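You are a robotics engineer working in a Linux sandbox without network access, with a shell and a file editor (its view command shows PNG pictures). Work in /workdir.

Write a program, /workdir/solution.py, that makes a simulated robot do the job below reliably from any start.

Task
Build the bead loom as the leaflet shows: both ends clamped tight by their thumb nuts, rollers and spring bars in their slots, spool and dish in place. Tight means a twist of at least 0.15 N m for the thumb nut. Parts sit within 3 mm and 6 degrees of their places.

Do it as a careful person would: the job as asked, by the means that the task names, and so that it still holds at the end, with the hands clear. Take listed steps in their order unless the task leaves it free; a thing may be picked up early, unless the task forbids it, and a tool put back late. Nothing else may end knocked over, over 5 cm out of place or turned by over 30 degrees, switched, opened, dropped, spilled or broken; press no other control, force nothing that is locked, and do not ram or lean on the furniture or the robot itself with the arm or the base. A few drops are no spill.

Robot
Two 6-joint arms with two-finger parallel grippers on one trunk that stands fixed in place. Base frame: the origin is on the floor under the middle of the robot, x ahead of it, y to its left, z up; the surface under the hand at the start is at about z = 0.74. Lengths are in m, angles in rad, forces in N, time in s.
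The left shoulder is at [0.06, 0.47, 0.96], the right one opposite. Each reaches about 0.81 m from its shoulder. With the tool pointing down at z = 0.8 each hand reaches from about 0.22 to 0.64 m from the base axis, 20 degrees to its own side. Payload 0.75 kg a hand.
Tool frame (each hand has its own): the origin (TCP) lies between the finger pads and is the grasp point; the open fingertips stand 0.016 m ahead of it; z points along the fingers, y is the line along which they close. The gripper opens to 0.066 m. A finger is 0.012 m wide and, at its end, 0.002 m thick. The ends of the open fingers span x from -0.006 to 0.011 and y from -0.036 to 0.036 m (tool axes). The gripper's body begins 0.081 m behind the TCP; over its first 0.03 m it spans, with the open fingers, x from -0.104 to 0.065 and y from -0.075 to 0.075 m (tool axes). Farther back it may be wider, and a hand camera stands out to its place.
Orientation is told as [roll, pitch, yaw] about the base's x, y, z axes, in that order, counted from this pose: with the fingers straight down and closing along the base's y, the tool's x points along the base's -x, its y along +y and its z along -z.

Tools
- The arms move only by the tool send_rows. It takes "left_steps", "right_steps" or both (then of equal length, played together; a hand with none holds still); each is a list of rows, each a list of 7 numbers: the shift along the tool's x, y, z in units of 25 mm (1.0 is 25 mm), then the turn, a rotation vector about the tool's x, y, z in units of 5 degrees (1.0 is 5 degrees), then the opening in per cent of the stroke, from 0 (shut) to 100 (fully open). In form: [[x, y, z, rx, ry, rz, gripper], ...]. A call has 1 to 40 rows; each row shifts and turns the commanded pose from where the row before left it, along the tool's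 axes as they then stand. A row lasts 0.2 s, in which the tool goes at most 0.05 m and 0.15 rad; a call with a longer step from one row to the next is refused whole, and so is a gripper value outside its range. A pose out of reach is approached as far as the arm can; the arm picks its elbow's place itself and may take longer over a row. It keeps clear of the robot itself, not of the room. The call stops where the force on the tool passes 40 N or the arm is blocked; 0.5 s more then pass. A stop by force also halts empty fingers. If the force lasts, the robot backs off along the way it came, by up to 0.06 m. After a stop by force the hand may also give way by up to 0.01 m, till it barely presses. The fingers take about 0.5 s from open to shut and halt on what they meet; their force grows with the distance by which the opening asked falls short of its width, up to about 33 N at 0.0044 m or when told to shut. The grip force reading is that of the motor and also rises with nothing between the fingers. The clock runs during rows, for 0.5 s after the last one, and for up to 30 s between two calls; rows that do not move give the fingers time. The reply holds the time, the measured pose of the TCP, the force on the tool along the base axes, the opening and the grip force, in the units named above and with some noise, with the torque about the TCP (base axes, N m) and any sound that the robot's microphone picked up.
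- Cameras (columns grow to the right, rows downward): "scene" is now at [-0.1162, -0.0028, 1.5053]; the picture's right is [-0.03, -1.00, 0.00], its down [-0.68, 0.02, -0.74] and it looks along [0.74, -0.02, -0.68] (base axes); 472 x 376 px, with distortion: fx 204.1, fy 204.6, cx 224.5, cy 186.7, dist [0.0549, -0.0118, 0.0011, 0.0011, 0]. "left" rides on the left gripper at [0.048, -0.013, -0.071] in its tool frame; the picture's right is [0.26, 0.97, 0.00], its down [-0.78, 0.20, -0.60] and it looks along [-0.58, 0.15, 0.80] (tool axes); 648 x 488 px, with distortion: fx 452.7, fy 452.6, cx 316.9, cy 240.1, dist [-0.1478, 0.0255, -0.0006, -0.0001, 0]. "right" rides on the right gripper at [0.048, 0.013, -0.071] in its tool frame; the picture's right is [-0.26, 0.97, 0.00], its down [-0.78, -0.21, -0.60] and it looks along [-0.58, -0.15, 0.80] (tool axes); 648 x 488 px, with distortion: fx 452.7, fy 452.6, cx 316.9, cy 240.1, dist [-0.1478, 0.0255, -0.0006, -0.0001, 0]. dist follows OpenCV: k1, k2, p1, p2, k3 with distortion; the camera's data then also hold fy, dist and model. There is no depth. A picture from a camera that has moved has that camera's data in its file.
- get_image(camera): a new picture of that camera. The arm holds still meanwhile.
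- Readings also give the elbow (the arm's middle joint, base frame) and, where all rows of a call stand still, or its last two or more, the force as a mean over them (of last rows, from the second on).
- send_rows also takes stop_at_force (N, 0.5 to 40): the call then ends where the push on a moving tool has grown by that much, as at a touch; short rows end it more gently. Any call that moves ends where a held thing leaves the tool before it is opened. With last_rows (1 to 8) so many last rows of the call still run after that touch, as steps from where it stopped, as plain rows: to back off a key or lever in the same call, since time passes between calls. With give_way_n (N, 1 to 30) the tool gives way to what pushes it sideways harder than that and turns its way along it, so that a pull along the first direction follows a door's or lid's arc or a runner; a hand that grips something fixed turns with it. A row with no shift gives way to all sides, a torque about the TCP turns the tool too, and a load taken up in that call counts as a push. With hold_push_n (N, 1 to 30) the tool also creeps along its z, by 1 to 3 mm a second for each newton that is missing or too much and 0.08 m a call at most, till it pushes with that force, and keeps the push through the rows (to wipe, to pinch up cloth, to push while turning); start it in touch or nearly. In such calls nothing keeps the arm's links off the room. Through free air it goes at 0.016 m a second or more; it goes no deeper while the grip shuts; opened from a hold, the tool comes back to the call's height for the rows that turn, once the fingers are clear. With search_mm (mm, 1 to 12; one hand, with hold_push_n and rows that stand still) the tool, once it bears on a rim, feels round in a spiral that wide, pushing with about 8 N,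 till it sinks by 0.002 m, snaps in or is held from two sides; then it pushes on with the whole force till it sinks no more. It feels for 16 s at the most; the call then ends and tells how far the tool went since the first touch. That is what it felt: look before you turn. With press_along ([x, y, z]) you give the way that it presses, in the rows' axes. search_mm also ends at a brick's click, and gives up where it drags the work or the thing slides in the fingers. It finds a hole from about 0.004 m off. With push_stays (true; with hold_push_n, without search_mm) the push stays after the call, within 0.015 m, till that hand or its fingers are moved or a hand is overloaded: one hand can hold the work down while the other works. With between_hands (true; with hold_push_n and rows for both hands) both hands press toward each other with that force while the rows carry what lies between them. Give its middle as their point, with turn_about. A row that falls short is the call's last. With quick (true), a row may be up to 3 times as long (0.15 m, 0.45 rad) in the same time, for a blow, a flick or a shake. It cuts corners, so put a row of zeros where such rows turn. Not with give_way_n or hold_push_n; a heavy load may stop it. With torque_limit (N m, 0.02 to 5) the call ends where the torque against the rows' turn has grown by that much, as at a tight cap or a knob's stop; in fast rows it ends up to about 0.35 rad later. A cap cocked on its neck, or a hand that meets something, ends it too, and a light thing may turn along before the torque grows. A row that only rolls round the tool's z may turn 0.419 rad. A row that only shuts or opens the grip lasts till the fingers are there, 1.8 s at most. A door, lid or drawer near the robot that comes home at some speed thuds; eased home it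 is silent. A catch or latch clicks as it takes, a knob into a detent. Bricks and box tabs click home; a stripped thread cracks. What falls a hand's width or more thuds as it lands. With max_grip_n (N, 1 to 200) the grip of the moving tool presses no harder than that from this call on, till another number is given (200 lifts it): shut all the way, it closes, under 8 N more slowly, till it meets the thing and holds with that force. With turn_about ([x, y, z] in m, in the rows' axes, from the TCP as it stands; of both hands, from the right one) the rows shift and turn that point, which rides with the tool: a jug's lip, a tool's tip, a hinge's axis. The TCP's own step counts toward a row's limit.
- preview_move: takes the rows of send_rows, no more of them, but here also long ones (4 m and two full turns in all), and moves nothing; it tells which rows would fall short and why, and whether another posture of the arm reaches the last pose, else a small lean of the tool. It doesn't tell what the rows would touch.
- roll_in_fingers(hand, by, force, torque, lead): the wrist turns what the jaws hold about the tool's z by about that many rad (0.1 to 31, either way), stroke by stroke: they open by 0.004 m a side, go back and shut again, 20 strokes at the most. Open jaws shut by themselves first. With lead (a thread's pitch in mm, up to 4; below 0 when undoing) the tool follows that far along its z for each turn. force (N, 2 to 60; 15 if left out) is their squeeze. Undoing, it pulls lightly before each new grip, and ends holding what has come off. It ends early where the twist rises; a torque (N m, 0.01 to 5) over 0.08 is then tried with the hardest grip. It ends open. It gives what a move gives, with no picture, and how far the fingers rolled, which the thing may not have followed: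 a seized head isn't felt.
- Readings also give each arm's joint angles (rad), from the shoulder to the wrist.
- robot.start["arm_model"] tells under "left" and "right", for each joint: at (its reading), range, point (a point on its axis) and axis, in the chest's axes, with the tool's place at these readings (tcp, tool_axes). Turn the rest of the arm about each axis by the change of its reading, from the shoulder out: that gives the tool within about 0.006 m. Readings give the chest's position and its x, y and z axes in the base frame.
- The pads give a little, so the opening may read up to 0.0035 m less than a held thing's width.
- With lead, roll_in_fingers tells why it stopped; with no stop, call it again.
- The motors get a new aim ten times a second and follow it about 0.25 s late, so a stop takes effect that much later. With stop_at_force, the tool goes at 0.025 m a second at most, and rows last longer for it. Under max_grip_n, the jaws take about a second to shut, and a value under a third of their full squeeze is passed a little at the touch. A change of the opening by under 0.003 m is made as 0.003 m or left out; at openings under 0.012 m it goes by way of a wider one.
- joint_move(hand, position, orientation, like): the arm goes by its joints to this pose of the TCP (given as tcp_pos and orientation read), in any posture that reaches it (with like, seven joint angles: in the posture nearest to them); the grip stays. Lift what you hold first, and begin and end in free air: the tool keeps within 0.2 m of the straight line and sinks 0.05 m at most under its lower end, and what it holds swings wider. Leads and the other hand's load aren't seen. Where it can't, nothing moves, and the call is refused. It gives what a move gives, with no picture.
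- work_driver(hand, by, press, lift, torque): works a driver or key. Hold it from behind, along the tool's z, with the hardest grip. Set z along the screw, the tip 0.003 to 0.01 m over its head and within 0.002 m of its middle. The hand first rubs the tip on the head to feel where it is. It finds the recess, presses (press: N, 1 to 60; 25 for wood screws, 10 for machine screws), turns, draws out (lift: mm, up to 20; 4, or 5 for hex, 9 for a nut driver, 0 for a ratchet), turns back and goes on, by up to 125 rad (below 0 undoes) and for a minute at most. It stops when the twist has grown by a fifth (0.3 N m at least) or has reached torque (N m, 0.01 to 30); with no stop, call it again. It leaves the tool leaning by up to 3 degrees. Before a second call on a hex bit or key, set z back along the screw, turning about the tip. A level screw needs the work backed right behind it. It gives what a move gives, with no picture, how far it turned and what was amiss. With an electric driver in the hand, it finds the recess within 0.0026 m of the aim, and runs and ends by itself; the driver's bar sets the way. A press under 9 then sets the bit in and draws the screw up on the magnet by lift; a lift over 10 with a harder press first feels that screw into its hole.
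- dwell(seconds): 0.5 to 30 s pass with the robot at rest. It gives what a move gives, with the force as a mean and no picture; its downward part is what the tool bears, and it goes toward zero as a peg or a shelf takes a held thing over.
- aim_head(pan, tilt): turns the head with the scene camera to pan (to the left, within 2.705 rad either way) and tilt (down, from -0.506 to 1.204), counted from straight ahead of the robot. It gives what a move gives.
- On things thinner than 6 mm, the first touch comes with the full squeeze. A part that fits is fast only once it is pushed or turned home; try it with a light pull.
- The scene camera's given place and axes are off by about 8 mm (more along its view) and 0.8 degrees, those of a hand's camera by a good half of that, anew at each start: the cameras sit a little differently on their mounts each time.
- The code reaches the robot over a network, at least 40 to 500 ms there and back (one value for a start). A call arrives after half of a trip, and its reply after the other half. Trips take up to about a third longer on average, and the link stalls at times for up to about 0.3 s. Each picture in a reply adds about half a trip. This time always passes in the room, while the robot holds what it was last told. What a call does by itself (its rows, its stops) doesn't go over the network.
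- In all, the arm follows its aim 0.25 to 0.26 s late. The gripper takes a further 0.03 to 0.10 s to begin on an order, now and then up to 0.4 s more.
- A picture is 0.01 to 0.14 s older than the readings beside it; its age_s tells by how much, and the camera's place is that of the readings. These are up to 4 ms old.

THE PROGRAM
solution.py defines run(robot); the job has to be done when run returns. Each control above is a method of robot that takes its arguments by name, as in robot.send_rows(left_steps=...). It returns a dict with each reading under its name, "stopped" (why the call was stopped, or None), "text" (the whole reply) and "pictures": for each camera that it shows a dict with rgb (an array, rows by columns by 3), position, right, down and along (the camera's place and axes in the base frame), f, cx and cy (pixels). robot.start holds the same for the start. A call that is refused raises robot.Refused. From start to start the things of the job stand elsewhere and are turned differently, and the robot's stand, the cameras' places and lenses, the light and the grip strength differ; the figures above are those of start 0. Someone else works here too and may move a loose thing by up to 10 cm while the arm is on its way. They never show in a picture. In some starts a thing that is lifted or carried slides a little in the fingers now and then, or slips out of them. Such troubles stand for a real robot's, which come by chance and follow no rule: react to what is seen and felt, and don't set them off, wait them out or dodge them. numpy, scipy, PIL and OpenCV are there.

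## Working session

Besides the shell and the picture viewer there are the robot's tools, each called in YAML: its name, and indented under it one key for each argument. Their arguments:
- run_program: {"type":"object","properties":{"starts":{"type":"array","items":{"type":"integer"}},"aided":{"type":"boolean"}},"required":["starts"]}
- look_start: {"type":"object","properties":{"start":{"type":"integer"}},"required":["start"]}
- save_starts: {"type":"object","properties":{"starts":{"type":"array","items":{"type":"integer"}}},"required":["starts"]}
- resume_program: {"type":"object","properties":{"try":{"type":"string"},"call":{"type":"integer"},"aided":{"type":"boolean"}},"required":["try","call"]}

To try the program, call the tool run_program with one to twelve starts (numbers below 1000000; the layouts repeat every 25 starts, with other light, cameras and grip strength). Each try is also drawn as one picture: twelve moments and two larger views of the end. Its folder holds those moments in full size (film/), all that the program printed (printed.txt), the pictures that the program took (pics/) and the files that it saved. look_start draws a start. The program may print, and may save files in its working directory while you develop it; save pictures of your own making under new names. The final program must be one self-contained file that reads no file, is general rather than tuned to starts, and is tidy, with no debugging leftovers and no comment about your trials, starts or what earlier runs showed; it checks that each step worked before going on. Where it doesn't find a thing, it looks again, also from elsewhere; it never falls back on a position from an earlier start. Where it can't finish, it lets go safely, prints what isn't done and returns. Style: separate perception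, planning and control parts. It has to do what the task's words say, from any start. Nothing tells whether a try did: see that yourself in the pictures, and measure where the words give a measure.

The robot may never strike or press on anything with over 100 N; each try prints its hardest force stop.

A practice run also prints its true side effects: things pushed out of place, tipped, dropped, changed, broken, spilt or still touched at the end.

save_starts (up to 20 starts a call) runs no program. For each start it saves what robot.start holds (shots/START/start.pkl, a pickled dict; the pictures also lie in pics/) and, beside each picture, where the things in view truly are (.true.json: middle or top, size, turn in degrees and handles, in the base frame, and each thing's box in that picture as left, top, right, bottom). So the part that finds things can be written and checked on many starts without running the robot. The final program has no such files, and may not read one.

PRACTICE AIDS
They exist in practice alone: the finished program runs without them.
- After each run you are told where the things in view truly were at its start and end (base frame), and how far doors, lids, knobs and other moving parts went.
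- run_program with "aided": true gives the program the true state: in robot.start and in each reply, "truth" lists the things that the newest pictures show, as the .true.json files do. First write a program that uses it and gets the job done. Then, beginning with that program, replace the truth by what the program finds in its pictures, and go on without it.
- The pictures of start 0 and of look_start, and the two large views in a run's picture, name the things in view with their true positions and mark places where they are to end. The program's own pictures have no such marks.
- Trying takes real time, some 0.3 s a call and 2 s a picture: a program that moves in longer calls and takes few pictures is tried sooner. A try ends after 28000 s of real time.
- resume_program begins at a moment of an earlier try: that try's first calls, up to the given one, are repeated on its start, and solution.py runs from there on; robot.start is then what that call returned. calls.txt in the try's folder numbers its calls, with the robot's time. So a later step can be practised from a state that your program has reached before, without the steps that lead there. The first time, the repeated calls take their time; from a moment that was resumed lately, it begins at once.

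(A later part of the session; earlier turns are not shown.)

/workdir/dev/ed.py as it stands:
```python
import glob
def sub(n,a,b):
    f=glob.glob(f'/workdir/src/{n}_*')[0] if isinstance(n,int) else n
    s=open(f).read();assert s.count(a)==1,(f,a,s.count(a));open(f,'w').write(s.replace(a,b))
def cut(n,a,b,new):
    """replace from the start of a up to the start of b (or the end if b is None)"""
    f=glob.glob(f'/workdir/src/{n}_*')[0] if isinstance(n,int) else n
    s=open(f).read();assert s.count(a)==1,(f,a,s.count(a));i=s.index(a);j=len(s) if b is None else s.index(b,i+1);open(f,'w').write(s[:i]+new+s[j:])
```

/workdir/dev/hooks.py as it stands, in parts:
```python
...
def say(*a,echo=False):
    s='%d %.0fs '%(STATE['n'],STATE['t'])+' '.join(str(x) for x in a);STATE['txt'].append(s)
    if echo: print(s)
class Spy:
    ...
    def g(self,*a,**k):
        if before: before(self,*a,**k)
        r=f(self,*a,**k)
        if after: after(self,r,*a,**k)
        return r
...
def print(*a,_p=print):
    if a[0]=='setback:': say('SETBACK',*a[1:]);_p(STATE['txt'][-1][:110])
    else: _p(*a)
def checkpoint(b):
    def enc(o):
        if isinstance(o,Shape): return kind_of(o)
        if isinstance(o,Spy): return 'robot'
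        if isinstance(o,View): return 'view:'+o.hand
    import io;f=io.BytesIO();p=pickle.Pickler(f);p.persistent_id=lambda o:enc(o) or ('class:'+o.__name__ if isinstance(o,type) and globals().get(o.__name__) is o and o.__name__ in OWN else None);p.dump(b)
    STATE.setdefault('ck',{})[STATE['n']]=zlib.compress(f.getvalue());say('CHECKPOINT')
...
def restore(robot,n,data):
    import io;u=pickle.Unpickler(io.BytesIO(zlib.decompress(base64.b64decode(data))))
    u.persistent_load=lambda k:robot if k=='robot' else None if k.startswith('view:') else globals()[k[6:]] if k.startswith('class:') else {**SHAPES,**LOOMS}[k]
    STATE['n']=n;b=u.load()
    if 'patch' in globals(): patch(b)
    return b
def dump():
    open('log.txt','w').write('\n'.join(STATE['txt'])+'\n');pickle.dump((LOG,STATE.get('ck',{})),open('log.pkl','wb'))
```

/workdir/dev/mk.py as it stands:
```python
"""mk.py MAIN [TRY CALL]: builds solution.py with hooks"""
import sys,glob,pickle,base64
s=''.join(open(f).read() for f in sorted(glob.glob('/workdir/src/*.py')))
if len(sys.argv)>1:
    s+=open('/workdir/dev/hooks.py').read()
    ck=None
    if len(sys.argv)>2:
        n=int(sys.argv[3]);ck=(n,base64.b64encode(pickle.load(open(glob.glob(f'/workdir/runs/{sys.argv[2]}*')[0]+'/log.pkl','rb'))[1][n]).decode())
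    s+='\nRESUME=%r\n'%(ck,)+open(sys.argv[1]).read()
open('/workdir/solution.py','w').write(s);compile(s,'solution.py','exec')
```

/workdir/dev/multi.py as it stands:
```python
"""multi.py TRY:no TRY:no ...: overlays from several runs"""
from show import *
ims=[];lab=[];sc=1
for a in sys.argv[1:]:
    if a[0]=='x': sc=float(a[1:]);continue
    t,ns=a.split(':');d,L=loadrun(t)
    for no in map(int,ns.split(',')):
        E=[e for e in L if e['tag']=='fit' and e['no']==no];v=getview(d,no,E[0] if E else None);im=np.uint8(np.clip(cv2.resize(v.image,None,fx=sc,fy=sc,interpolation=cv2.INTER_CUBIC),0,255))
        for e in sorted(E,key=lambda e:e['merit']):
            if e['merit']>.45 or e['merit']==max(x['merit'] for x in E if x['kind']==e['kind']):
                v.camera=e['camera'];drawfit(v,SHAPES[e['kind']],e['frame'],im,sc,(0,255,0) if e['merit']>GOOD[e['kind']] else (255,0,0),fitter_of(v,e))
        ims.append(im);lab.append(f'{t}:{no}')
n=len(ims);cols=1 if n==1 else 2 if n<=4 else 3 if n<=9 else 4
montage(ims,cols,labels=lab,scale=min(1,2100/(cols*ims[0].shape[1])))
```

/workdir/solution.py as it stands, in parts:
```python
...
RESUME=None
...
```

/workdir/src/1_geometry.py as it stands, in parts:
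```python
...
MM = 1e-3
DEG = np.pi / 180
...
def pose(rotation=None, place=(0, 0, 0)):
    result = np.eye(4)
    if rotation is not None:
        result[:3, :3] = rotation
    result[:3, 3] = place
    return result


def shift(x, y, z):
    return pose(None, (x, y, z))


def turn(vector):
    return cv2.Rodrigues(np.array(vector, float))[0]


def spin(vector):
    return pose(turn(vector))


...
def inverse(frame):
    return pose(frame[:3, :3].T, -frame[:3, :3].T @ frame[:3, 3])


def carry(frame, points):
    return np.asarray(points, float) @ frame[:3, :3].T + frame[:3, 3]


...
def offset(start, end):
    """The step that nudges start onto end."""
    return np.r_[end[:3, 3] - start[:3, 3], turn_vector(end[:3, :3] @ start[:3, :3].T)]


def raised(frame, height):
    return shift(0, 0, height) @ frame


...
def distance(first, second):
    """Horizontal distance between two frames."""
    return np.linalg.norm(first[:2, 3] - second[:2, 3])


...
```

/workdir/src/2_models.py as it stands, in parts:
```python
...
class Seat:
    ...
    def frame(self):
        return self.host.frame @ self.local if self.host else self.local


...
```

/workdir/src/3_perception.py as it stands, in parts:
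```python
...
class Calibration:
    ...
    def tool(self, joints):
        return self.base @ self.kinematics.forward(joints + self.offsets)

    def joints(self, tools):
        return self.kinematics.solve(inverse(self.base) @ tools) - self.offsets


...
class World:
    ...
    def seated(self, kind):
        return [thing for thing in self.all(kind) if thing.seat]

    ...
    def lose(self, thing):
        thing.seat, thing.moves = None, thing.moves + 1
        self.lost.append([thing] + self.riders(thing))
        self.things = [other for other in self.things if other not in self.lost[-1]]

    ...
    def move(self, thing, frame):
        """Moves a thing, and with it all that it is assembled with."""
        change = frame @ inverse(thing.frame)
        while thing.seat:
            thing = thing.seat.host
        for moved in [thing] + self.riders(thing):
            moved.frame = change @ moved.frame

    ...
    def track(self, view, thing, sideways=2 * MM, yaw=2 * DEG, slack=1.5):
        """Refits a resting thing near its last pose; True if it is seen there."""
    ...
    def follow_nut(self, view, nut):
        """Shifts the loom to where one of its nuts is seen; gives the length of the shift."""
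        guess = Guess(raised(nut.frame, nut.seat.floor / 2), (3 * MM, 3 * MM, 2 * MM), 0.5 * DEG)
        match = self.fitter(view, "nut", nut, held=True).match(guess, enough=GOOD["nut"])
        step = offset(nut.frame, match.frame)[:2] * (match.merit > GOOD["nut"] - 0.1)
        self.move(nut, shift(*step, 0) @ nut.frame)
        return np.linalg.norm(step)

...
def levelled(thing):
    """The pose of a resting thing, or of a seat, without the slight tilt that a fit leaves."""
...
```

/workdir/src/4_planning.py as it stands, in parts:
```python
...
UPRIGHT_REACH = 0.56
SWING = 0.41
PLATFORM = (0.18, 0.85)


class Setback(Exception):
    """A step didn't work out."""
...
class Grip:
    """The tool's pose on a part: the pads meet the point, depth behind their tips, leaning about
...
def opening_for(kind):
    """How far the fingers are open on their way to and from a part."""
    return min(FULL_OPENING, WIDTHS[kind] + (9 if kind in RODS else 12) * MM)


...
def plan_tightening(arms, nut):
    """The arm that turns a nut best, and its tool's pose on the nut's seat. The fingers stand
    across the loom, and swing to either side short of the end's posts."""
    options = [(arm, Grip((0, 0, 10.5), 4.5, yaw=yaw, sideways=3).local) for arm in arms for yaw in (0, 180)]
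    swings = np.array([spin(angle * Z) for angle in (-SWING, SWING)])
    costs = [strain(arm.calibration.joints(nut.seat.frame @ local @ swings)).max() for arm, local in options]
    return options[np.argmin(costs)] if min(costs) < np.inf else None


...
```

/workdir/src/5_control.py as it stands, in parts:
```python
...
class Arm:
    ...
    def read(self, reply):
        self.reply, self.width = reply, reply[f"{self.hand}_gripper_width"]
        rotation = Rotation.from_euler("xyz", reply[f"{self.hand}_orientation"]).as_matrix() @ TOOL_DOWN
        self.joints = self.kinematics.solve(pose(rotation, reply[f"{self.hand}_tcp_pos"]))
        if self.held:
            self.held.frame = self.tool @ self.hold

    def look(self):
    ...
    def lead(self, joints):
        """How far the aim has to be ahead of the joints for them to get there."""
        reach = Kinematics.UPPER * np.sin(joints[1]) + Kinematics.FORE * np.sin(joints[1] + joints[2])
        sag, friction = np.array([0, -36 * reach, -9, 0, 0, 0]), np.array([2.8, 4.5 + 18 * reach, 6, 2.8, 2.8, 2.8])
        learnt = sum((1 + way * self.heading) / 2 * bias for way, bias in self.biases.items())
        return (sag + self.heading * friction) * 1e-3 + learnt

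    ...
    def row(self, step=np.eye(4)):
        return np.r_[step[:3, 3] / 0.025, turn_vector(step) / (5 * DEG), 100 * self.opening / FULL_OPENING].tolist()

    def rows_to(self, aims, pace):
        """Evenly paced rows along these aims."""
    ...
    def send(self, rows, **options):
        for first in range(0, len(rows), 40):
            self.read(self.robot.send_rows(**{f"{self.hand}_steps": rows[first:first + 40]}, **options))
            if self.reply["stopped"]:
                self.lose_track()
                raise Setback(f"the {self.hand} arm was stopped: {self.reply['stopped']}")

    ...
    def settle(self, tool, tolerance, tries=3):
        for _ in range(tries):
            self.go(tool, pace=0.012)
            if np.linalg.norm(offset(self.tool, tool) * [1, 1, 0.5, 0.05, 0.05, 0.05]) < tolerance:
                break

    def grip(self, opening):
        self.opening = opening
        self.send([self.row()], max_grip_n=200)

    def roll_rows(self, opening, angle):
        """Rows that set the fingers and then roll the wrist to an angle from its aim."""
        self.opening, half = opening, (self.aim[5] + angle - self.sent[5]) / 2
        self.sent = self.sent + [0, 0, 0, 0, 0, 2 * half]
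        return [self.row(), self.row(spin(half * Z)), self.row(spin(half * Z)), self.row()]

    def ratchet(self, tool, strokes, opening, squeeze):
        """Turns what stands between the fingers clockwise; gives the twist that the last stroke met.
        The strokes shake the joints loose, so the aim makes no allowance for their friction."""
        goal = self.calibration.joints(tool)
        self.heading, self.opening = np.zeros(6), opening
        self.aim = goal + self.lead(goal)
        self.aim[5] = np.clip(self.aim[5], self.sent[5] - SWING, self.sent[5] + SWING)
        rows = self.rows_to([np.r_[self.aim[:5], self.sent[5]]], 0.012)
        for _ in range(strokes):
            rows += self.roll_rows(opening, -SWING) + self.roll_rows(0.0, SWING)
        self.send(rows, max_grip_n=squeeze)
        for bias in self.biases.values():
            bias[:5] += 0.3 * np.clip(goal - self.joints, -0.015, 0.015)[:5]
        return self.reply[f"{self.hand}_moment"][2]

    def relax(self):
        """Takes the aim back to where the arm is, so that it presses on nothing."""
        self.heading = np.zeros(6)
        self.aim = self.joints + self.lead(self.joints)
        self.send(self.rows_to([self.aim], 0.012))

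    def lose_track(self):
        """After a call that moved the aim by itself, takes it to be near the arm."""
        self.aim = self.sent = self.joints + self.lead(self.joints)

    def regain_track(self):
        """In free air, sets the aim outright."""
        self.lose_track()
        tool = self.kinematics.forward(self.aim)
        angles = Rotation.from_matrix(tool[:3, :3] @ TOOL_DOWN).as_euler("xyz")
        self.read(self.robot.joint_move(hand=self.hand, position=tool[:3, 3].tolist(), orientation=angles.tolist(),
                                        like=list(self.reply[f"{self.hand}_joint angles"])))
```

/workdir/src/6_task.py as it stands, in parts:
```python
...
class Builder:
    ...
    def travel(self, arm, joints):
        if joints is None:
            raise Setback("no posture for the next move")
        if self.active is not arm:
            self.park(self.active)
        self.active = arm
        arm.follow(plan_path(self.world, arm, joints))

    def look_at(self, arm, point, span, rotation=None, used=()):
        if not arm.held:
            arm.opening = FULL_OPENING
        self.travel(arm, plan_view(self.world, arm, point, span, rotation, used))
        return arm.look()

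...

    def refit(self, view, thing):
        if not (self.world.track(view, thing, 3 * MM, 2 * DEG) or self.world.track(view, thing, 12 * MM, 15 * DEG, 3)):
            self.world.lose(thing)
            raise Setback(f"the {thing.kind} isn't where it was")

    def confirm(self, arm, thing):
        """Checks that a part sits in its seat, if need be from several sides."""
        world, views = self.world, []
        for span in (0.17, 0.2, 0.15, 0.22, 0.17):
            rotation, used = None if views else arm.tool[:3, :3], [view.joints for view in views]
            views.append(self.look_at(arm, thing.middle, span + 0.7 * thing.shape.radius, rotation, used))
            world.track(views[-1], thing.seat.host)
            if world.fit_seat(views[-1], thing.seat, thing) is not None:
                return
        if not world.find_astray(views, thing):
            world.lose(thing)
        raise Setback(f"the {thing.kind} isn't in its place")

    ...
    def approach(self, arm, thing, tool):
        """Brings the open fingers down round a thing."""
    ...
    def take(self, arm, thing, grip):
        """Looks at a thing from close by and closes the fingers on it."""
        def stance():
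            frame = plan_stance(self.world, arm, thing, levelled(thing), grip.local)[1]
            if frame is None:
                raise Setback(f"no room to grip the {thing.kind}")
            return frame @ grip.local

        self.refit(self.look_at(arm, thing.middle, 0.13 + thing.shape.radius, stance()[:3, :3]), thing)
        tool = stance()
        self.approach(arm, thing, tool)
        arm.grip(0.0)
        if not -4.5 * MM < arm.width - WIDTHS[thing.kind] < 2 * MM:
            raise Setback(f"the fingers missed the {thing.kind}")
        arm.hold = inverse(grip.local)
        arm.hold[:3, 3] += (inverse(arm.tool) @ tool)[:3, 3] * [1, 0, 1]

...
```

```bash
cd /workdir; python dev/multi.py 019_start10:109,118,138,264; awk '$1>=138 && $1<=160' runs/019_start10/log.txt | cut -c1-150 | grep -v CHECKP | head -36;  awk '$1>=258 && $1<=275' runs/019_start10/log.txt | cut -c1-150 | grep -v CHECKP | head -30; echo; awk '$1>=222 && $1<=245' runs/019_start8/log.txt | cut -c1-150 | head -40
```

```text
138 233s   fit 138 end held m0.06 e0.06 p0.56 s0.78 [-1.95 -0.3  -0.56 -0.18 -1.23 -0.23]
138 233s   fit 138 end held m0.73 e0.73 p0.93 s0.63 [ 9.21 -0.55 29.09  0.1   1.74  0.32]
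138 233s INSERT right end[ 460. -150.  740.] 
139 235s   go r [ 448.98 -155.25  820.32] err [-2.16 -0.67 -3.4  -0.15  0.25  0.44] F [8.3, 6.0, -5.1] w57.0
140 236s   go r [ 448.2  -156.26  821.53] err [-2.94 -1.68 -2.18 -0.19  0.33 -0.25] F [2.3, 2.6, -5.8] w57.0
141 238s   go r [ 451.22 -151.02  810.82] err [ 0.08  3.56 -1.71  0.11 -0.14  0.48] F [-6.5, -6.5, 9.5] w57.0
142 240s   go r [ 452.68 -149.96  810.63] err [ 1.54  4.62  3.41  0.44 -0.67  0.55] F [0.5, 3.1, 15.7] w57.0
142 240s RELEASE right end[ 462.3 -144.7  740.1]
144 242s   grip 66.0 -> 66.0 0.1 [ 452.11 -150.38  810.94]
145 244s   go r [ 441.98 -155.42  845.66] err [-2.15 -0.33 -1.6  -0.17  0.36  0.32] F [8.6, 6.3, -4.1] w66.0
145 244s CARRY_OUT right end[ 460. -150.  740.]->end[265. 135. 740.] cost 4.9 lean -24
145 244s TAKE right end[ 460. -150.  740.] 
146 247s   go r [ 391.76 -183.33  853.48] err [-1.38  2.08 -0.26  0.23  0.26  0.35] F [6.4, 5.9, -3.5] w66.0
147 247s   fit 147 end  m0.76 e0.76 p0.93 s0.96 [ 1.41  4.35  0.02 -0.01  0.02  0.36]
148 248s   go r [ 427.01 -169.73  828.57] err [-1.5  -4.8  -8.51 -0.81  0.82  0.01] F [-5.8, -3.5, 1.2] w66.0
149 250s   go r [ 433.91 -162.15  817.98] err [-0.56 -0.72 -3.57 -0.43  0.24 -0.07] F [-5.2, -5.0, 2.1] w66.0
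150 251s   go r [ 435.66 -159.93  823.49] err [ 1.19  1.5   1.94  0.3  -0.39 -0.1 ] F [1.6, 0.5, -5.2] w66.0
151 252s   go r [ 433.88 -159.99  823.36] err [-0.6   1.44  1.81  0.07  0.09  0.37] F [-0.3, -0.7, -4.6] w66.0
152 254s   go r [ 445.94 -153.69  784.59] err [-2.18 -0.25 -1.43  0.19  0.05  0.18] F [-5.9, -4.5, 2.5] w66.0
153 254s   go r [ 450.78 -152.17  781.63] err [ 0.9   0.24  0.18 -0.05 -0.17 -0.25] F [-6.0, -5.5, 2.1] w66.0
154 256s   grip 0.0 -> 57.1 33.0 [ 452.17 -152.76  781.63]
154 256s LIFT right end[ 461.4 -145.7  740. ]
155 258s   go r [ 453.88 -152.52  810.93] err [ 1.71  0.24 -0.7  -0.1  -0.09 -0.58] F [-0.6, -0.7, -5.7] w57.1
155 258s BRING right end[265. 135. 740.]
156 263s   go r [261.35 125.4  820.61] err [-3.65  1.96  1.   -0.    0.2   0.33] F [-1.0, -3.5, 2.0] w57.1
157 264s   go r [263.3  122.48 799.41] err [-1.7  -0.97 -2.19 -0.34  0.23  0.12] F [1.0, 1.8, 2.7] w57.1
158 264s   fit 158 end held m0.68 e0.68 p0.93 s0.78 [ 0.65 -0.37  1.8  -0.22  0.9   0.21]
158 264s INSERT right end[265. 135. 740.] 
159 266s   go r [264.03 121.97 793.84] err [-0.4  -0.66 -2.48 -0.41  0.02 -0.15] F [5.2, 16.0, -5.7] w57.1
160 267s   go r [264.48 121.77 794.82] err [ 0.06 -0.86 -1.5  -0.07  0.03 -0.02] F [5.4, 11.8, -5.0] w57.1
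258 514s   ratchet (1, 0.0327, 28) twist 0.25 w24.8 25.5 [375.96  15.38 793.55]
259 515s   grip 37.7 -> 37.8 0.0 [378.1   16.19 793.67]
260 517s   go l [378.13  15.84 852.76] err [ 0.93 -0.55  1.05 -0.33 -0.18 -0.03] F [1.3, -1.0, -3.9] w37.8
260 517s CONFIRM left nut[379.5  18.3 769.7]
261 518s   go l [391.95  40.7  873.61] err [ 3.5  -2.21  1.42 -0.4  -0.3  -0.  ] F [9.3, -11.9, -1.0] w65.8
262 518s   fit 262 loom01  m0.76 e0.84 p0.56 s0.44 [ 0.45 -0.9   0.22  0.03  0.12  1.03]
262 518s   fit 262 nut  m0.55 e0.92 p0.30 s1.00 [-0.41 -0.23 -2.16  0.86 -0.56 -0.  ]
262 518s CARRY_OUT left nut[507.  -60.6 739.4]->nut[478.3  99.3 769.6] cost 1.9 lean 40
262 518s TAKE left nut[507.  -60.6 739.4] 
263 525s   go l [473.14 -40.48 801.02] err [ 1.84  0.8   4.85 -0.3  -0.14  0.61] F [-2.1, 3.9, 2.2] w65.8
264 525s   fit 264 nut  m0.00 e0.00 p0.00 s1.00 [ 0.37 -1.18  0.07  0.01  0.    0.  ]
264 525s   fit 264 nut  m0.00 e0.00 p0.00 s1.00 [-0.36 -1.54  0.01  0.   -0.   -0.  ]
264 525s SETBACK the nut isn't where it was
264 525s RECOVER
266 527s   grip 66.0 -> 65.8 0.1 [472.72 -40.2  800.39]
267 529s   go l [471.06 -39.99 870.53] err [-1.67  0.2   0.53 -0.1   0.36 -0.36] F [0.2, -0.7, -5.5] w65.8
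268 530s joint_move {'hand': 'left'} stopped: None 
268 530s SEARCH 
269 534s   go l [421.68  19.52 973.3 ] err [ 0.32 -0.16  3.25 -0.26  0.02  0.64] F [-0.1, 1.8, -5.3] w65.8
270 534s   fit 270 nut  m0.89 e0.91 p0.60 s1.00 [ 0.28 -0.36 -1.37  0.23  0.34 -0.  ]
270 534s CARRY_OUT left nut[573.   -6.9 738.6]->nut[478.3  99.3 769.6] cost 2.0 lean 40
270 534s TAKE left nut[573.   -6.9 738.6] 
271 538s   go l [529.93  10.03 787.79] err [ 0.05  0.72 -2.6   0.1   0.29  0.34] F [0.9, -3.0, 3.0] w65.8
272 538s   fit 272 nut  m0.88 e0.88 p0.80 s1.00 [ 0.5  -0.3  -0.26  0.27  0.58 -0.  ]
273 542s   go l [556.89  11.69 780.9 ] err [-1.29  0.58 -3.05  0.31  0.2  -0.4 ] F [1.2, -2.4, 2.8] w37.8
274 543s   go l [566.58   3.68 768.85] err [ 1.38  0.94 -2.07  0.03  0.26  0.2 ] F [-11.6, 9.6, 3.7] w37.8
275 544s   go l [565.42   3.32 768.73] err [ 0.21  0.58 -2.2   0.5  -0.07 -0.18] F [9.6, -6.8, -6.0] w37.8

222 478s   go r [361.82  -1.73 956.6 ] err [ 4.69 -2.94 -2.   -0.24 -0.14 -0.5 ] F [1.4, 2.3, -4.7] w66.0
223 478s   fit 223 loom01  m0.88 e0.88 p0.87 s0.66 [ 1.28 -0.17 -0.46  0.11 -0.26 -0.32]
223 478s CONFIRM right end[334.6   3.9 759.2]
224 480s   go r [327.73 -55.92 916.45] err [ 0.28 -0.69  1.06  0.03 -0.07 -0.64] F [7.3, 8.6, -1.2] w66.0
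225 480s   fit 225 loom01  m0.79 e0.79 p0.89 s0.91 [-0.3   0.44  0.01  0.06 -0.17 -0.01]
225 480s   fit 225 end  m0.76 e0.76 p0.96 s0.96 [ 0.03 -0.07  0.01 -0.16  0.01 -0.06]
225 480s CHECKPOINT
225 480s CARRY_OUT right nut[ 621.5 -144.8  740.1]->nut[402.7 155.7 769.6] cost 2.1 lean 40
225 480s TAKE right nut[ 621.5 -144.8  740.1] 
226 484s   go r [ 594.37 -192.56  782.77] err [-3.48 -3.16 -3.95 -0.88  0.45  0.02] F [-7.5, -2.6, 3.5] w66.0
227 484s   fit 227 nut  m0.00 e0.00 p0.00 s1.00 [ 0.03 -0.36 -0.03  0.    0.   -0.  ]
227 484s   fit 227 nut  m0.82 e0.88 p0.56 s0.78 [-17.66  57.13   2.99  -0.21  -0.13  16.92]
228 487s   go r [ 586.97 -105.42  786.27] err [-3.91  2.22 -0.86 -0.29  0.12  0.08] F [-5.3, -3.2, 3.2] w38.1
229 488s   go r [594.25 -99.86 770.52] err [-2.6  -1.37 -3.59 -0.38  0.21 -0.4 ] F [-9.9, -6.0, 3.0] w38.1
230 489s   go r [595.35 -97.47 773.31] err [-1.5   1.02 -0.8  -0.2   0.1   0.36] F [-9.6, -5.0, 2.8] w38.1
231 490s   go r [595.99 -98.14 773.52] err [-0.86  0.35 -0.59  0.13  0.23 -0.  ] F [-5.5, -2.3, 3.0] w38.1
232 491s   go r [599.11 -96.85 767.99] err [ 0.14 -1.62 -1.47 -0.14 -0.02  0.06] F [-8.2, -5.6, 3.5] w38.1
233 492s   go r [600.74 -92.91 765.39] err [ 0.   -0.38 -0.25 -0.19 -0.11 -0.13] F [-9.6, -5.7, 2.7] w38.1
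234 493s   grip 0.0 -> 0.0 18.4 [600.97 -91.13 766.62]
234 493s SETBACK the fingers missed the nut
234 493s RECOVER
236 495s   grip 10.0 -> 9.9 0.0 [600.38 -91.2  766.43]
237 498s   go r [601.89 -90.36 873.06] err [ 1.51  0.84  3.06  0.01 -0.05  0.03] F [1.1, 1.6, -6.0] w9.9
238 498s joint_move {'hand': 'right'} stopped: None 
238 498s CHECKPOINT
238 498s CARRY_OUT right nut[603.9 -87.7 743. ]->nut[402.7 155.7 769.6] cost 1.7 lean 40
238 498s TAKE right nut[603.9 -87.7 743. ] 
239 501s   go r [ 576.11 -134.14  786.57] err [-1.72 -3.25 -3.08 -0.61  0.54  0.27] F [1.8, 1.0, 2.7] w66.0
240 501s   fit 240 nut  m0.91 e0.91 p0.66 s1.00 [ 9.92 14.67  0.63 -0.49  0.6  -0.  ]
241 503s   go r [600.58 -94.4  784.28] err [-0.19 -1.36 -0.57 -0.01 -0.44 -0.15] F [-4.9, -2.8, 2.0] w37.7
242 504s   go r [605.91 -86.78 766.68] err [-0.82 -2.89 -5.16 -0.12  0.03 -0.24] F [-9.6, -5.9, 2.9] w37.7
243 505s   go r [606.55 -85.1  768.29] err [-0.18 -1.22 -3.54 -0.2  -0.01 -0.16] F [-9.7, -6.3, 2.0] w37.7
244 506s   go r [606.93 -84.48 768.6 ] err [ 0.2  -0.6  -3.23 -0.19 -0.   -0.15] F [-4.9, -3.7, 1.1] w37.7
245 507s   go r [607.42 -80.57 764.96] err [-1.47 -0.02 -2.14 -0.27  0.48  0.25] F [-10.3, -5.8, 4.3] w37.7
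```

View /tmp/m.png

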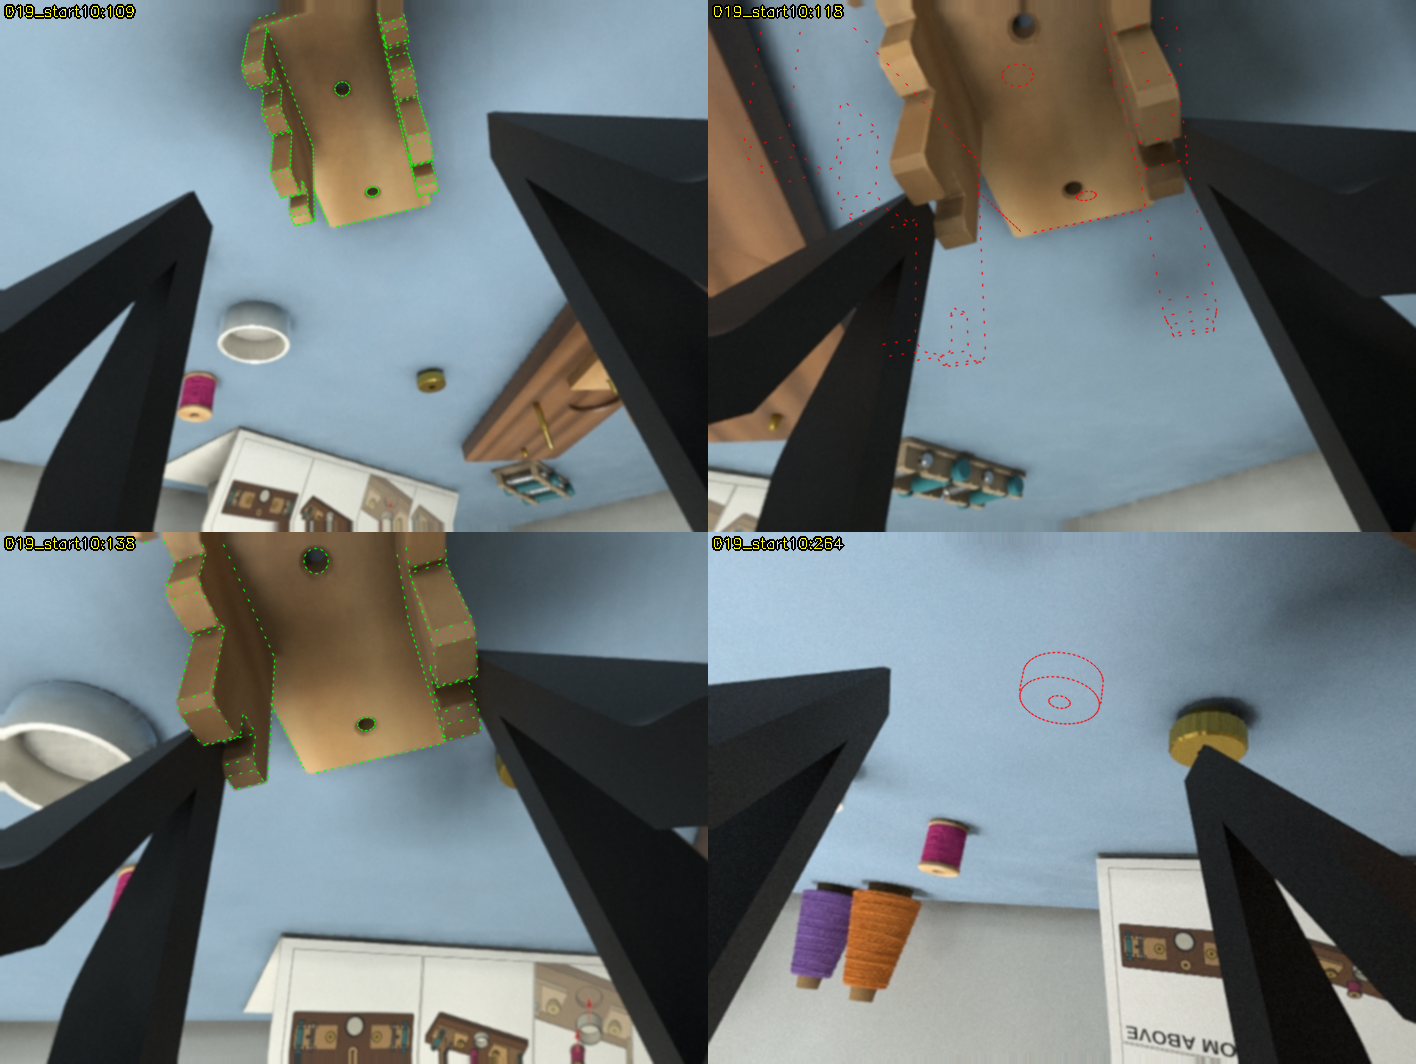

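```bash
cd /workdir/dev && cat > /tmp/e.py <<'EOF'
from ed import *
sub(3,'''        change = frame @ inverse(thing.frame)
''','''        change = pose(turn(offset(thing.frame, frame)[3:]), frame[:3, 3]) @ shift(*-thing.frame[:3, 3])
''')
cut(5,'    def roll_rows(self, opening, angle):','    def relax(self):','''    def ratchet(self, tool, strokes, opening, squeeze):
        """Turns what stands between the pads clockwise; gives the twist that the last stroke met.
        The strokes shake the joints loose, so the aim makes no allowance for their friction."""
        goal = self.calibration.joints(tool @ shift(*PADS) @ spin(SWING * Z) @ shift(*-PADS))
        self.heading, self.opening = np.zeros(6), opening
        self.aim = goal + self.lead(goal)
        rows = self.rows_to([self.aim], 0.012)
        for self.opening, angle in ((opening, -SWING), (0.0, SWING)) * strokes:
            rows += [self.row(), self.row(spin(angle * Z)), self.row(spin(angle * Z)), self.row()]
        self.send(rows, max_grip_n=squeeze, turn_about=PADS.tolist())
        for bias in self.biases.values():
            bias[:5] += 0.3 * np.clip(goal - self.joints, -0.015, 0.015)[:5]
        return self.reply[f"{self.hand}_moment"][2]

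''')
sub(4,'SWING = 0.41\n','SWING = 0.41\nPADS = np.array([3.2 * MM, 0, 0])\n')
sub(4,'Grip((0, 0, 10.5), 4.5, yaw=yaw, sideways=3)','Grip((0, 0, 10.5), 4.5, yaw=yaw, sideways=PADS[0] / MM)')
cut(6,'    def refit(self, view, thing):','    def confirm(','''    def refit(self, view, thing):
        """Updates the pose of a thing that should be in view; gives how far it was off."""
        world, before = self.world, thing.frame
        if not world.track(view, thing, 3 * MM, 2 * DEG):
            if not world.track(view, thing, 12 * MM, 15 * DEG, 3):
                world.lose(thing)
                raise Setback(f"the {thing.kind} isn't where it was")
            world.track(view, thing, 5 * MM, 2 * DEG)
        return distance(before, thing.frame)

''')
sub(6,'''        self.refit(self.look_at(arm, thing.middle, 0.13 + thing.shape.radius, stance()[:3, :3]), thing)
''','''        for _ in range(3):
            if self.refit(self.look_at(arm, thing.middle, 0.13 + thing.shape.radius, stance()[:3, :3]), thing) < 0.012:
                break
''')
EOF
PYTHONPATH=. python /tmp/e.py
cat > m8.py <<'EOF'
def truth(arm):
    r=arm.robot.get_image(camera=arm.hand);T=r['truth'];T=T['things'] if isinstance(T,dict) else T
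    p=arm.tool[:3,3];n=min([t for t in T if t['name']=='thumb nut'],key=lambda t:np.linalg.norm(t['centre']-p));b=[t for t in T if t['name']=='bead loom board'][0]
    return n,b
def run(robot):
    robot=Spy(robot);b=restore(robot,*RESUME);W=b.world
    try:
        for t in W.things: u,_,v=np.linalg.svd(t.frame[:3,:3]);t.frame=pose(u@v,t.frame[:3,3])
        nut=[n for n in W.seated('nut') if not n.tight][0];arm,local=plan_tightening(b.arms,nut)
        stance=lambda:levelled(nut.seat)@local
        b.refit(b.look_at(arm,nut.middle,.17,stance()[:3,:3]),W.board)
        arm.opening=.04;b.travel(arm,arm.calibration.joints(raised(stance(),.06)))
        print('air',[arm.ratchet(raised(stance(),.06),1,.02,24) for i in range(8)])
        b.approach(arm,nut,stance());print(truth(arm)[0])
        def go(n,sq):
            tw=arm.ratchet(stance(),n,.0327,sq);N,B=truth(arm)
            print(n,sq,'tw',tw,'F',arm.reply[arm.hand+'_gripper_force'],'w%.1f'%(arm.width*1e3),'yaw',(N['yaw']-B['yaw'])%360,B['yaw'],N['centre']);return tw
        def centre():
            arm.grip(opening_for('nut'))
            if W.follow_nut(arm.look(),nut)>1.5*MM: arm.settle(stance(),1.6*MM)
        for i in range(11):
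            if i%4==0: centre()
            go(4,20)
        for sq in(9,9,9,9,9,9,13,13,17,17,21,21,200,200,200):
            centre();go(2,sq)
        global SWING
        SWING=-SWING
        for sq in(9,13,17,21,200):
            centre();go(1,sq)
    except Exception: say(traceback.format_exc()[-500:],echo=True)
    dump()
EOF
cd /workdir; grep -E "CHECKP|TIGHTEN" runs/019_start6/log.txt | head -9; python dev/mk.py dev/m8.py 019_start6 204
```

```text
51 101s CHECKPOINT
76 142s CHECKPOINT
115 181s CHECKPOINT
137 211s CHECKPOINT
155 244s CHECKPOINT
181 283s CHECKPOINT
204 318s CHECKPOINT
204 318s TIGHTEN nut[356.    5.9 768.9]
257 494s CHECKPOINT
```

resume_program:
  try: "019_start6"
  call: 204
  aided: true

```text
start 6: the program ran to its end; ended at 618 s after 130 calls; force stops 0; side effects: loom nut is still touched; picture: runs/020_start6/film.png
truly, at the start (base frame, m): bead loom board middle [0.454, 0.058, 0.763], turned -22.0 degrees; bead loom end middle [0.472, 0.302, 0.771], turned -61.0 degrees; warp roller middle [0.637, 0.374, 0.756], turned -104.0 degrees; spring bar middle [0.628, 0.337, 0.755], turned -104.0 degrees; bead loom end middle [0.355, -0.239, 0.771], turned 12.0 degrees; warp roller middle [0.619, 0.3, 0.756], turned -104.0 degrees; spring bar middle [0.61, 0.263, 0.755], turned -104.0 degrees; bead dish middle [0.577, -0.319, 0.751], turned 16.0 degrees; warp spool middle [0.579, -0.111, 0.757], turned 101.0 degrees; thumb nut middle [0.495, -0.179, 0.747], turned 77.0 degrees; thumb nut middle [0.551, -0.202, 0.747], turned -124.0 degrees
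truly, at the end (base frame, m): bead loom board middle [0.41, 0.051, 0.763], turned 34.0 degrees; bead loom end middle [0.325, -0.006, 0.791], turned -146.0 degrees; warp roller middle [0.637, 0.374, 0.756], turned -104.0 degrees; spring bar middle [0.628, 0.337, 0.755], turned -104.0 degrees; bead loom end middle [0.495, 0.107, 0.792], turned 33.0 degrees; warp roller middle [0.619, 0.3, 0.756], turned -104.0 degrees; spring bar middle [0.61, 0.263, 0.755], turned -104.0 degrees; bead dish middle [0.577, -0.319, 0.751], turned 16.0 degrees; warp spool middle [0.579, -0.111, 0.757], turned 101.0 degrees; thumb nut middle [0.356, 0.015, 0.777], turned -93.0 degrees; roller rest middle [0.624, 0.318, 0.752], turned -104.0 degrees; bead loom leaflet middle [0.805, -0.021, 0.873], turned -86.0 degrees
air [0.04, 0.04, 0.01, -0.03, 0.03, 0.0, 0.02, 0.04]
{'name': 'thumb nut', 'centre': [0.358, 0.007, 0.783], 'size': [0.026, 0.026, 0.014], 'yaw': -99.0, 'tilt': 0, 'foot_top_z': [0.776, 0.79]}
4 20 tw 0.07 F 18.2 w25.1 yaw 48.0 35.0 [0.359, 0.007, 0.782]
4 20 tw 0.04 F 18.4 w25.2 yaw 229.0 35.0 [0.359, 0.007, 0.782]
4 20 tw 0.06 F 18.7 w25.2 yaw 49.0 35.0 [0.36, 0.006, 0.781]
4 20 tw 0.05 F 18.3 w25.2 yaw 228.0 35.0 [0.359, 0.008, 0.781]
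4 20 tw 0.08 F 18.9 w25.2 yaw 47.0 35.0 [0.36, 0.007, 0.78]
4 20 tw 0.07 F 19.1 w25.1 yaw 225.0 35.0 [0.36, 0.007, 0.78]
4 20 tw 0.05 F 18.5 w25.2 yaw 42.0 35.0 [0.359, 0.008, 0.779]
4 20 tw 0.09 F 18.2 w25.2 yaw 223.0 35.0 [0.36, 0.008, 0.779]
4 20 tw 0.05 F 18.3 w25.2 yaw 50.0 35.0 [0.36, 0.008, 0.778]
4 20 tw 0.09 F 18.0 w25.1 yaw 232.0 35.0 [0.36, 0.008, 0.778]
4 20 tw 0.07 F 17.8 w25.1 yaw 52.0 35.0 [0.36, 0.008, 0.777]
2 9 tw 0.0 F 7.8 w25.7 yaw 328.0 35.0 [0.36, 0.008, 0.777]
2 9 tw 0.02 F 7.4 w25.4 yaw 240.0 35.0 [0.36, 0.008, 0.777]
2 9 tw 0.1 F 7.4 w25.6 yaw 220.0 35.0 [0.36, 0.009, 0.777]
2 9 tw 0.1 F 7.3 w25.4 yaw 216.0 35.0 [0.359, 0.008, 0.777]
2 9 tw 0.08 F 7.3 w25.4 yaw 212.0 35.0 [0.359, 0.008, 0.777]
2 9 tw 0.14 F 7.3 w25.4 yaw 212.0 35.0 [0.359, 0.008, 0.777]
2 13 tw 0.1 F 11.7 w25.2 yaw 213.0 34.0 [0.358, 0.008, 0.777]
2 13 tw 0.13 F 11.4 w25.2 yaw 212.0 34.0 [0.359, 0.008, 0.777]
2 17 tw 0.16 F 14.3 w25.1 yaw 212.0 34.0 [0.359, 0.008, 0.777]
2 17 tw 0.21 F 13.8 w25.1 yaw 212.0 34.0 [0.359, 0.008, 0.777]
2 21 tw 0.15 F 18.6 w25.0 yaw 211.0 34.0 [0.359, 0.008, 0.777]
2 21 tw 0.13 F 18.5 w25.0 yaw 210.0 34.0 [0.359, 0.008, 0.777]
2 200 tw 0.19 F 23.7 w24.8 yaw 209.0 34.0 [0.358, 0.008, 0.777]
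2 200 tw 0.16 F 23.9 w24.8 yaw 209.0 34.0 [0.359, 0.008, 0.777]
2 200 tw 0.13 F 24.1 w24.8 yaw 208.0 34.0 [0.359, 0.008, 0.777]
1 9 tw -0.02 F 6.8 w25.4 yaw 208.0 34.0 [0.358, 0.009, 0.777]
1 13 tw -0.09 F 11.2 w25.2 yaw 208.0 34.0 [0.358, 0.011, 0.777]
1 17 tw -0.12 F 14.8 w25.1 yaw 209.0 34.0 [0.357, 0.011, 0.777]
1 21 tw -0.09 F 18.4 w25.0 yaw 209.0 34.0 [0.357, 0.013, 0.777]
1 200 tw -0.05 F 23.7 w25.0 yaw 233.0 34.0 [0.356, 0.015, 0.777]
```

```bash
cd /workdir/dev && python - <<'EOF'
s=open('m8.py').read()
i=s.index("        print('air'");j=s.index("    except")
s=s[:i]+'''        b.approach(arm,nut,stance())
        def go(n,sq,log=True):
            tw=arm.ratchet(stance(),n,.0327,sq)
            if log:
                N,B=truth(arm);print(n,sq,'tw',tw,'lag %.3f'%(arm.sent[5]-arm.joints[5]),'F',arm.reply[arm.hand+'_gripper_force'],'w%.1f'%(arm.width*1e3),'yaw',(N['yaw']-B['yaw'])%360,B['yaw'])
        def centre():
            arm.grip(opening_for('nut'))
            if W.follow_nut(arm.look(),nut)>1.5*MM: arm.settle(stance(),1.6*MM)
        for i in range(13):
            if i%4==0: centre()
            go(4,14,i>9)
        checkpoint(b);print('ck',STATE['n'])
        def probe(sq,lim,n=2):
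            centre();arm.heading=np.zeros(6);g=arm.calibration.joints(stance()@shift(*PADS)@spin(-SWING*Z)@shift(*-PADS));arm.aim=g+arm.lead(g)
            arm.send(arm.rows_to([arm.aim],.012));arm.opening=0;arm.send([arm.row()],max_grip_n=sq)
            r=robot.send_rows(**{arm.hand+'_steps':[arm.row(spin(2*SWING/n*Z))]*n},torque_limit=lim,turn_about=PADS.tolist());arm.read(r)
            N,B=truth(arm);print('probe',sq,lim,n,'tw',r[arm.hand+'_moment'][2],'F',r[arm.hand+'_gripper_force'],'roll %.2f'%(arm.joints[5]-g[5]),'yaw',(N['yaw']-B['yaw'])%360,(r['stopped'] or '')[:90])
            arm.grip(opening_for('nut'));arm.lose_track();arm.go(raised(stance(),.06));arm.regain_track();b.approach(arm,nut,stance())
            return r['stopped']
        for sq in(14,200):
            for lim in(.45,.35,.3,.25,.2,.17,.14,.11):
                if probe(sq,lim,6): break
'''+s[j:]
open('m9.py','w').write(s)
EOF
cd /workdir; python dev/mk.py dev/m9.py 019_start6 204
```

```text
(no output)
```

resume_program:
  try: "019_start6"
  call: 204
  aided: true

```text
start 6: the program ran to its end; ended at 701 s after 245 calls; force stops 0; side effects: none; picture: runs/021_start6/film.png
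truly, at the start (base frame, m): bead loom board middle [0.454, 0.058, 0.763], turned -22.0 degrees; bead loom end middle [0.472, 0.302, 0.771], turned -61.0 degrees; warp roller middle [0.637, 0.374, 0.756], turned -104.0 degrees; spring bar middle [0.628, 0.337, 0.755], turned -104.0 degrees; bead loom end middle [0.355, -0.239, 0.771], turned 12.0 degrees; warp roller middle [0.619, 0.3, 0.756], turned -104.0 degrees; spring bar middle [0.61, 0.263, 0.755], turned -104.0 degrees; bead dish middle [0.577, -0.319, 0.751], turned 16.0 degrees; warp spool middle [0.579, -0.111, 0.757], turned 101.0 degrees; thumb nut middle [0.495, -0.179, 0.747], turned 77.0 degrees; thumb nut middle [0.551, -0.202, 0.747], turned -124.0 degrees
truly, at the end (base frame, m): bead loom board middle [0.411, 0.044, 0.763], turned 35.0 degrees; bead loom end middle [0.327, -0.014, 0.791], turned -145.0 degrees; warp roller middle [0.637, 0.374, 0.756], turned -104.0 degrees; spring bar middle [0.628, 0.337, 0.755], turned -104.0 degrees; bead loom end middle [0.495, 0.102, 0.792], turned 34.0 degrees; warp roller middle [0.619, 0.3, 0.756], turned -104.0 degrees; spring bar middle [0.61, 0.263, 0.755], turned -104.0 degrees; bead dish middle [0.577, -0.319, 0.751], turned 16.0 degrees; thumb nut middle [0.358, 0.007, 0.777], turned -124.0 degrees; roller rest middle [0.624, 0.318, 0.752], turned -104.0 degrees; bead loom leaflet middle [0.805, -0.021, 0.873], turned -86.0 degrees
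4 14 tw 0.03 lag 0.016 F 13.7 w25.1 yaw 69.0 35.0
4 14 tw 0.06 lag 0.012 F 14.1 w25.1 yaw 254.0 35.0
4 14 tw 0.13 lag 0.022 F 14.0 w25.2 yaw 215.0 35.0
ck 237
probe 14 0.45 6 tw 0.14 F 13.8 roll 0.79 yaw 215.0 
probe 14 0.35 6 tw 0.08 F 14.4 roll 0.80 yaw 215.0 
probe 14 0.3 6 tw 0.21 F 14.2 roll 0.80 yaw 214.0 
probe 14 0.25 6 tw 0.2 F 13.4 roll 0.79 yaw 213.0 
probe 14 0.2 6 tw 0.17 F 14.7 roll 0.79 yaw 213.0 
probe 14 0.17 6 tw 0.17 F 13.9 roll 0.79 yaw 212.0 
probe 14 0.14 6 tw 0.18 F 13.6 roll 0.80 yaw 212.0 
probe 14 0.11 6 tw -0.04 F 13.9 roll 0.80 yaw 212.0 stopped in row 6 (right hand): the torque grew by the amount asked; the commanded pose is 
probe 200 0.45 6 tw 0.22 F 23.6 roll 0.79 yaw 210.0 
probe 200 0.35 6 tw 0.18 F 23.6 roll 0.79 yaw 209.0 
probe 200 0.3 6 tw 0.16 F 23.5 roll 0.79 yaw 209.0 
probe 200 0.25 6 tw 0.19 F 23.8 roll 0.79 yaw 208.0 
probe 200 0.2 6 tw 0.2 F 24.4 roll 0.79 yaw 208.0 
probe 200 0.17 6 tw 0.18 F 23.7 roll 0.79 yaw 207.0 
probe 200 0.14 6 tw -0.15 F 23.5 roll 0.11 yaw 201.0 stopped in row 3 (right hand): the torque grew by the amount asked; the commanded pose is
```

```bash
cd /workdir/dev && cat > m10.py <<'EOF'
def truth(arm):
    r=arm.robot.get_image(camera=arm.hand);T=r['truth'];T=T['things'] if isinstance(T,dict) else T
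    p=arm.tool[:3,3];n=min([t for t in T if t['name']=='thumb nut'],key=lambda t:np.linalg.norm(t['centre']-p));b=[t for t in T if t['name']=='bead loom board'][0]
    return n,b
def run(robot):
    global PADS
    robot=Spy(robot);b=restore(robot,*RESUME);W=b.world
    try:
        nut=[n for n in W.seated('nut') if not n.tight][0];arm,local0=plan_tightening(b.arms,nut)
        for tip,side in [(6,3.2),(9,3.2),(3,3.2),(11,3.2),(1.5,3.2),(6,0.5),(3,0.5),(9,.5),(6,6),(3,6),(9,6),(3,-1.5)]:
            local=local0@shift((3.2-side)*MM,0,(6-tip)*MM);PADS=np.array([side*MM,0,0])
            stance=lambda:levelled(nut.seat)@local
            out=[]
            for k in range(3):
                arm.grip(opening_for('nut'));W.follow_nut(arm.look(),nut);arm.settle(stance(),1.0*MM)
                try: tw=arm.ratchet(stance(),1,.0327,200)
                except Setback as e:
                    out.append('STOP');arm.grip(opening_for('nut'));arm.go(raised(stance(),.06));arm.regain_track();b.approach(arm,nut,stance());continue
                lag=arm.sent[5]-arm.joints[5];p=carry(inverse(arm.tool)@levelled(nut.seat),[0,0,0])/MM;w=arm.width
                arm.read(robot.dwell(seconds=1));N,B=truth(arm)
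                out.append('tw%.2f/%.2f lag%.0f/%.0f x%.1f tip%.1f w%.1f y%d'%(tw,arm.reply[arm.hand+'_moment'][2],lag*1e3,(arm.sent[5]-arm.joints[5])*1e3,p[0],p[2]-16,w*1e3,(N['yaw']-B['yaw'])%360))
            print(tip,side,' | '.join(out))
    except Exception: say(traceback.format_exc()[-500:],echo=True)
    dump()
EOF
cd /workdir; python dev/mk.py dev/m10.py 021_start6 237; tail -3 runs/021_start6/calls.txt | cut -c1-150; head -3 runs/021_start6/calls.txt | cut -c1-150; sed -n '235,239p' runs/021_start6/calls.txt | cut -c1-100;  grep -B3 -A3 "twist 0.49" runs/019_start8/log.txt
```

```text
447 698.8 s send_rows
448 699.6 s send_rows
449 700.5 s send_rows
1 0.9 s joint_move
2 3.4 s send_rows
3 4.3 s joint_move
235 454.7 s get_image
236 463.9 s send_rows
237 464.1 s get_image
238 465.8 s send_rows
239 465.9 s get_image
192 436s   go l [387.78  37.93 789.21] err [ 2.03  2.28 -2.44  0.16 -0.07 -0.05] F [-8.3, 9.3, 1.5] w37.7
193 436s   go l [387.98  37.53 788.81] err [ 2.23  1.88 -2.84  0.15 -0.07  0.4 ] F [-7.5, 10.3, 0.7] w37.7
194 438s   go l [386.99  35.14 792.42] err [ 1.24 -0.51  0.76 -0.01 -0.03  0.19] F [6.7, -8.7, -3.7] w37.7
195 441s   ratchet (1, 0.0327, 28) twist 0.49 w25.2 23.8 [382.88  33.02 792.01]
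196 443s   grip 37.7 -> 37.7 0.1 [384.28  34.12 791.91]
197 444s   go l [388.43  36.62 850.56] err [ 2.69  0.97 -1.1   0.09  0.17  3.36] F [0.0, -0.6, -4.8] w37.7
197 444s CONFIRM left nut[386.6  38.5 769.7]
```

resume_program:
  try: "021_start6"
  call: 237
  aided: true

```text
start 6: the program ran to its end; ended at 714 s after 193 calls; force stops 0; side effects: none; picture: runs/022_start6/film.png
truly, at the start (base frame, m): bead loom board middle [0.454, 0.058, 0.763], turned -22.0 degrees; bead loom end middle [0.472, 0.302, 0.771], turned -61.0 degrees; warp roller middle [0.637, 0.374, 0.756], turned -104.0 degrees; spring bar middle [0.628, 0.337, 0.755], turned -104.0 degrees; bead loom end middle [0.355, -0.239, 0.771], turned 12.0 degrees; warp roller middle [0.619, 0.3, 0.756], turned -104.0 degrees; spring bar middle [0.61, 0.263, 0.755], turned -104.0 degrees; bead dish middle [0.577, -0.319, 0.751], turned 16.0 degrees; warp spool middle [0.579, -0.111, 0.757], turned 101.0 degrees; thumb nut middle [0.495, -0.179, 0.747], turned 77.0 degrees; thumb nut middle [0.551, -0.202, 0.747], turned -124.0 degrees
truly, at the end (base frame, m): bead loom board middle [0.438, 0.021, 0.763], turned 37.0 degrees; bead loom end middle [0.356, -0.04, 0.791], turned -143.0 degrees; warp roller middle [0.637, 0.374, 0.756], turned -104.0 degrees; spring bar middle [0.628, 0.337, 0.755], turned -104.0 degrees; bead loom end middle [0.52, 0.082, 0.792], turned 37.0 degrees; warp roller middle [0.619, 0.3, 0.756], turned -104.0 degrees; spring bar middle [0.61, 0.263, 0.755], turned -104.0 degrees; bead dish middle [0.577, -0.319, 0.751], turned 16.0 degrees; warp spool middle [0.579, -0.111, 0.757], turned 101.0 degrees; thumb nut middle [0.495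, -0.179, 0.747], turned 77.0 degrees; thumb nut middle [0.386, -0.017, 0.777], turned -125.0 degrees; roller rest middle [0.624, 0.318, 0.752], turned -104.0 degrees; bead loom leaflet middle [0.805, -0.021, 0.873], turned -86.0 degrees
6 3.2 tw0.13/0.09 lag21/19 x3.8 tip5.4 w25.0 y210 | tw0.18/0.14 lag34/28 x1.4 tip2.4 w25.0 y209 | tw0.17/0.13 lag32/28 x2.2 tip4.2 w25.0 y209
9 3.2 tw0.17/0.16 lag37/32 x3.1 tip7.4 w24.8 y209 | tw0.17/0.13 lag35/30 x2.9 tip8.0 w25.0 y209 | tw0.16/0.11 lag36/30 x3.6 tip6.0 w24.8 y207
3 3.2 tw0.18/0.14 lag45/40 x0.7 tip2.6 w24.8 y207 | tw0.19/0.17 lag42/37 x2.5 tip1.9 w24.8 y207 | tw0.17/0.24 lag53/52 x-2.2 tip1.8 w23.5 y201
11 3.2 tw0.18/0.15 lag49/44 x3.5 tip8.8 w24.8 y200 | tw0.22/0.21 lag50/46 x1.5 tip8.1 w24.8 y199 | tw0.22/0.22 lag53/49 x1.9 tip9.2 w24.8 y200
1.5 3.2 tw0.18/0.18 lag54/51 x3.9 tip5.7 w24.8 y200 | tw0.18/0.14 lag57/53 x3.4 tip2.5 w24.8 y199 | tw0.20/0.17 lag57/55 x3.3 tip2.0 w24.4 y199
6 0.5 tw0.46/0.36 lag87/78 x-3.2 tip3.2 w23.5 y199 | tw0.23/0.18 lag68/60 x-0.1 tip4.3 w24.8 y199 | tw0.26/0.26 lag68/68 x-3.5 tip3.7 w23.5 y199
3 0.5 tw0.24/0.20 lag60/56 x-1.0 tip2.0 w24.8 y199 | tw0.22/0.19 lag63/61 x-4.2 tip3.8 w23.7 y199 | tw0.17/0.18 lag60/58 x1.1 tip4.0 w24.8 y198
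9 0.5 tw0.17/0.19 lag58/56 x1.9 tip13.5 w24.8 y198 | tw0.16/0.10 lag61/59 x0.6 tip9.5 w24.8 y198 | tw0.17/0.19 lag66/64 x-0.0 tip9.0 w24.8 y198
430 714s irst + 40]}, **options))
              ~~~~~~~~~~~~~~~~~~~~^^^^^^^^^^^^^^^^^^^^^^^^^^^^^^^^^^^^^^^^^^^^^^^^^^^^^^^^^^^^^
  File "solution.py", line 1934, in f
    STATE['n']+=1;r=v(**kw);STATE['t']=r.get('t',STATE['t'])
                    ~^^^^^^
           ~~~~~~~~~~~~^^
Refused: row 6 steps farther than a row can; nothing moved
```

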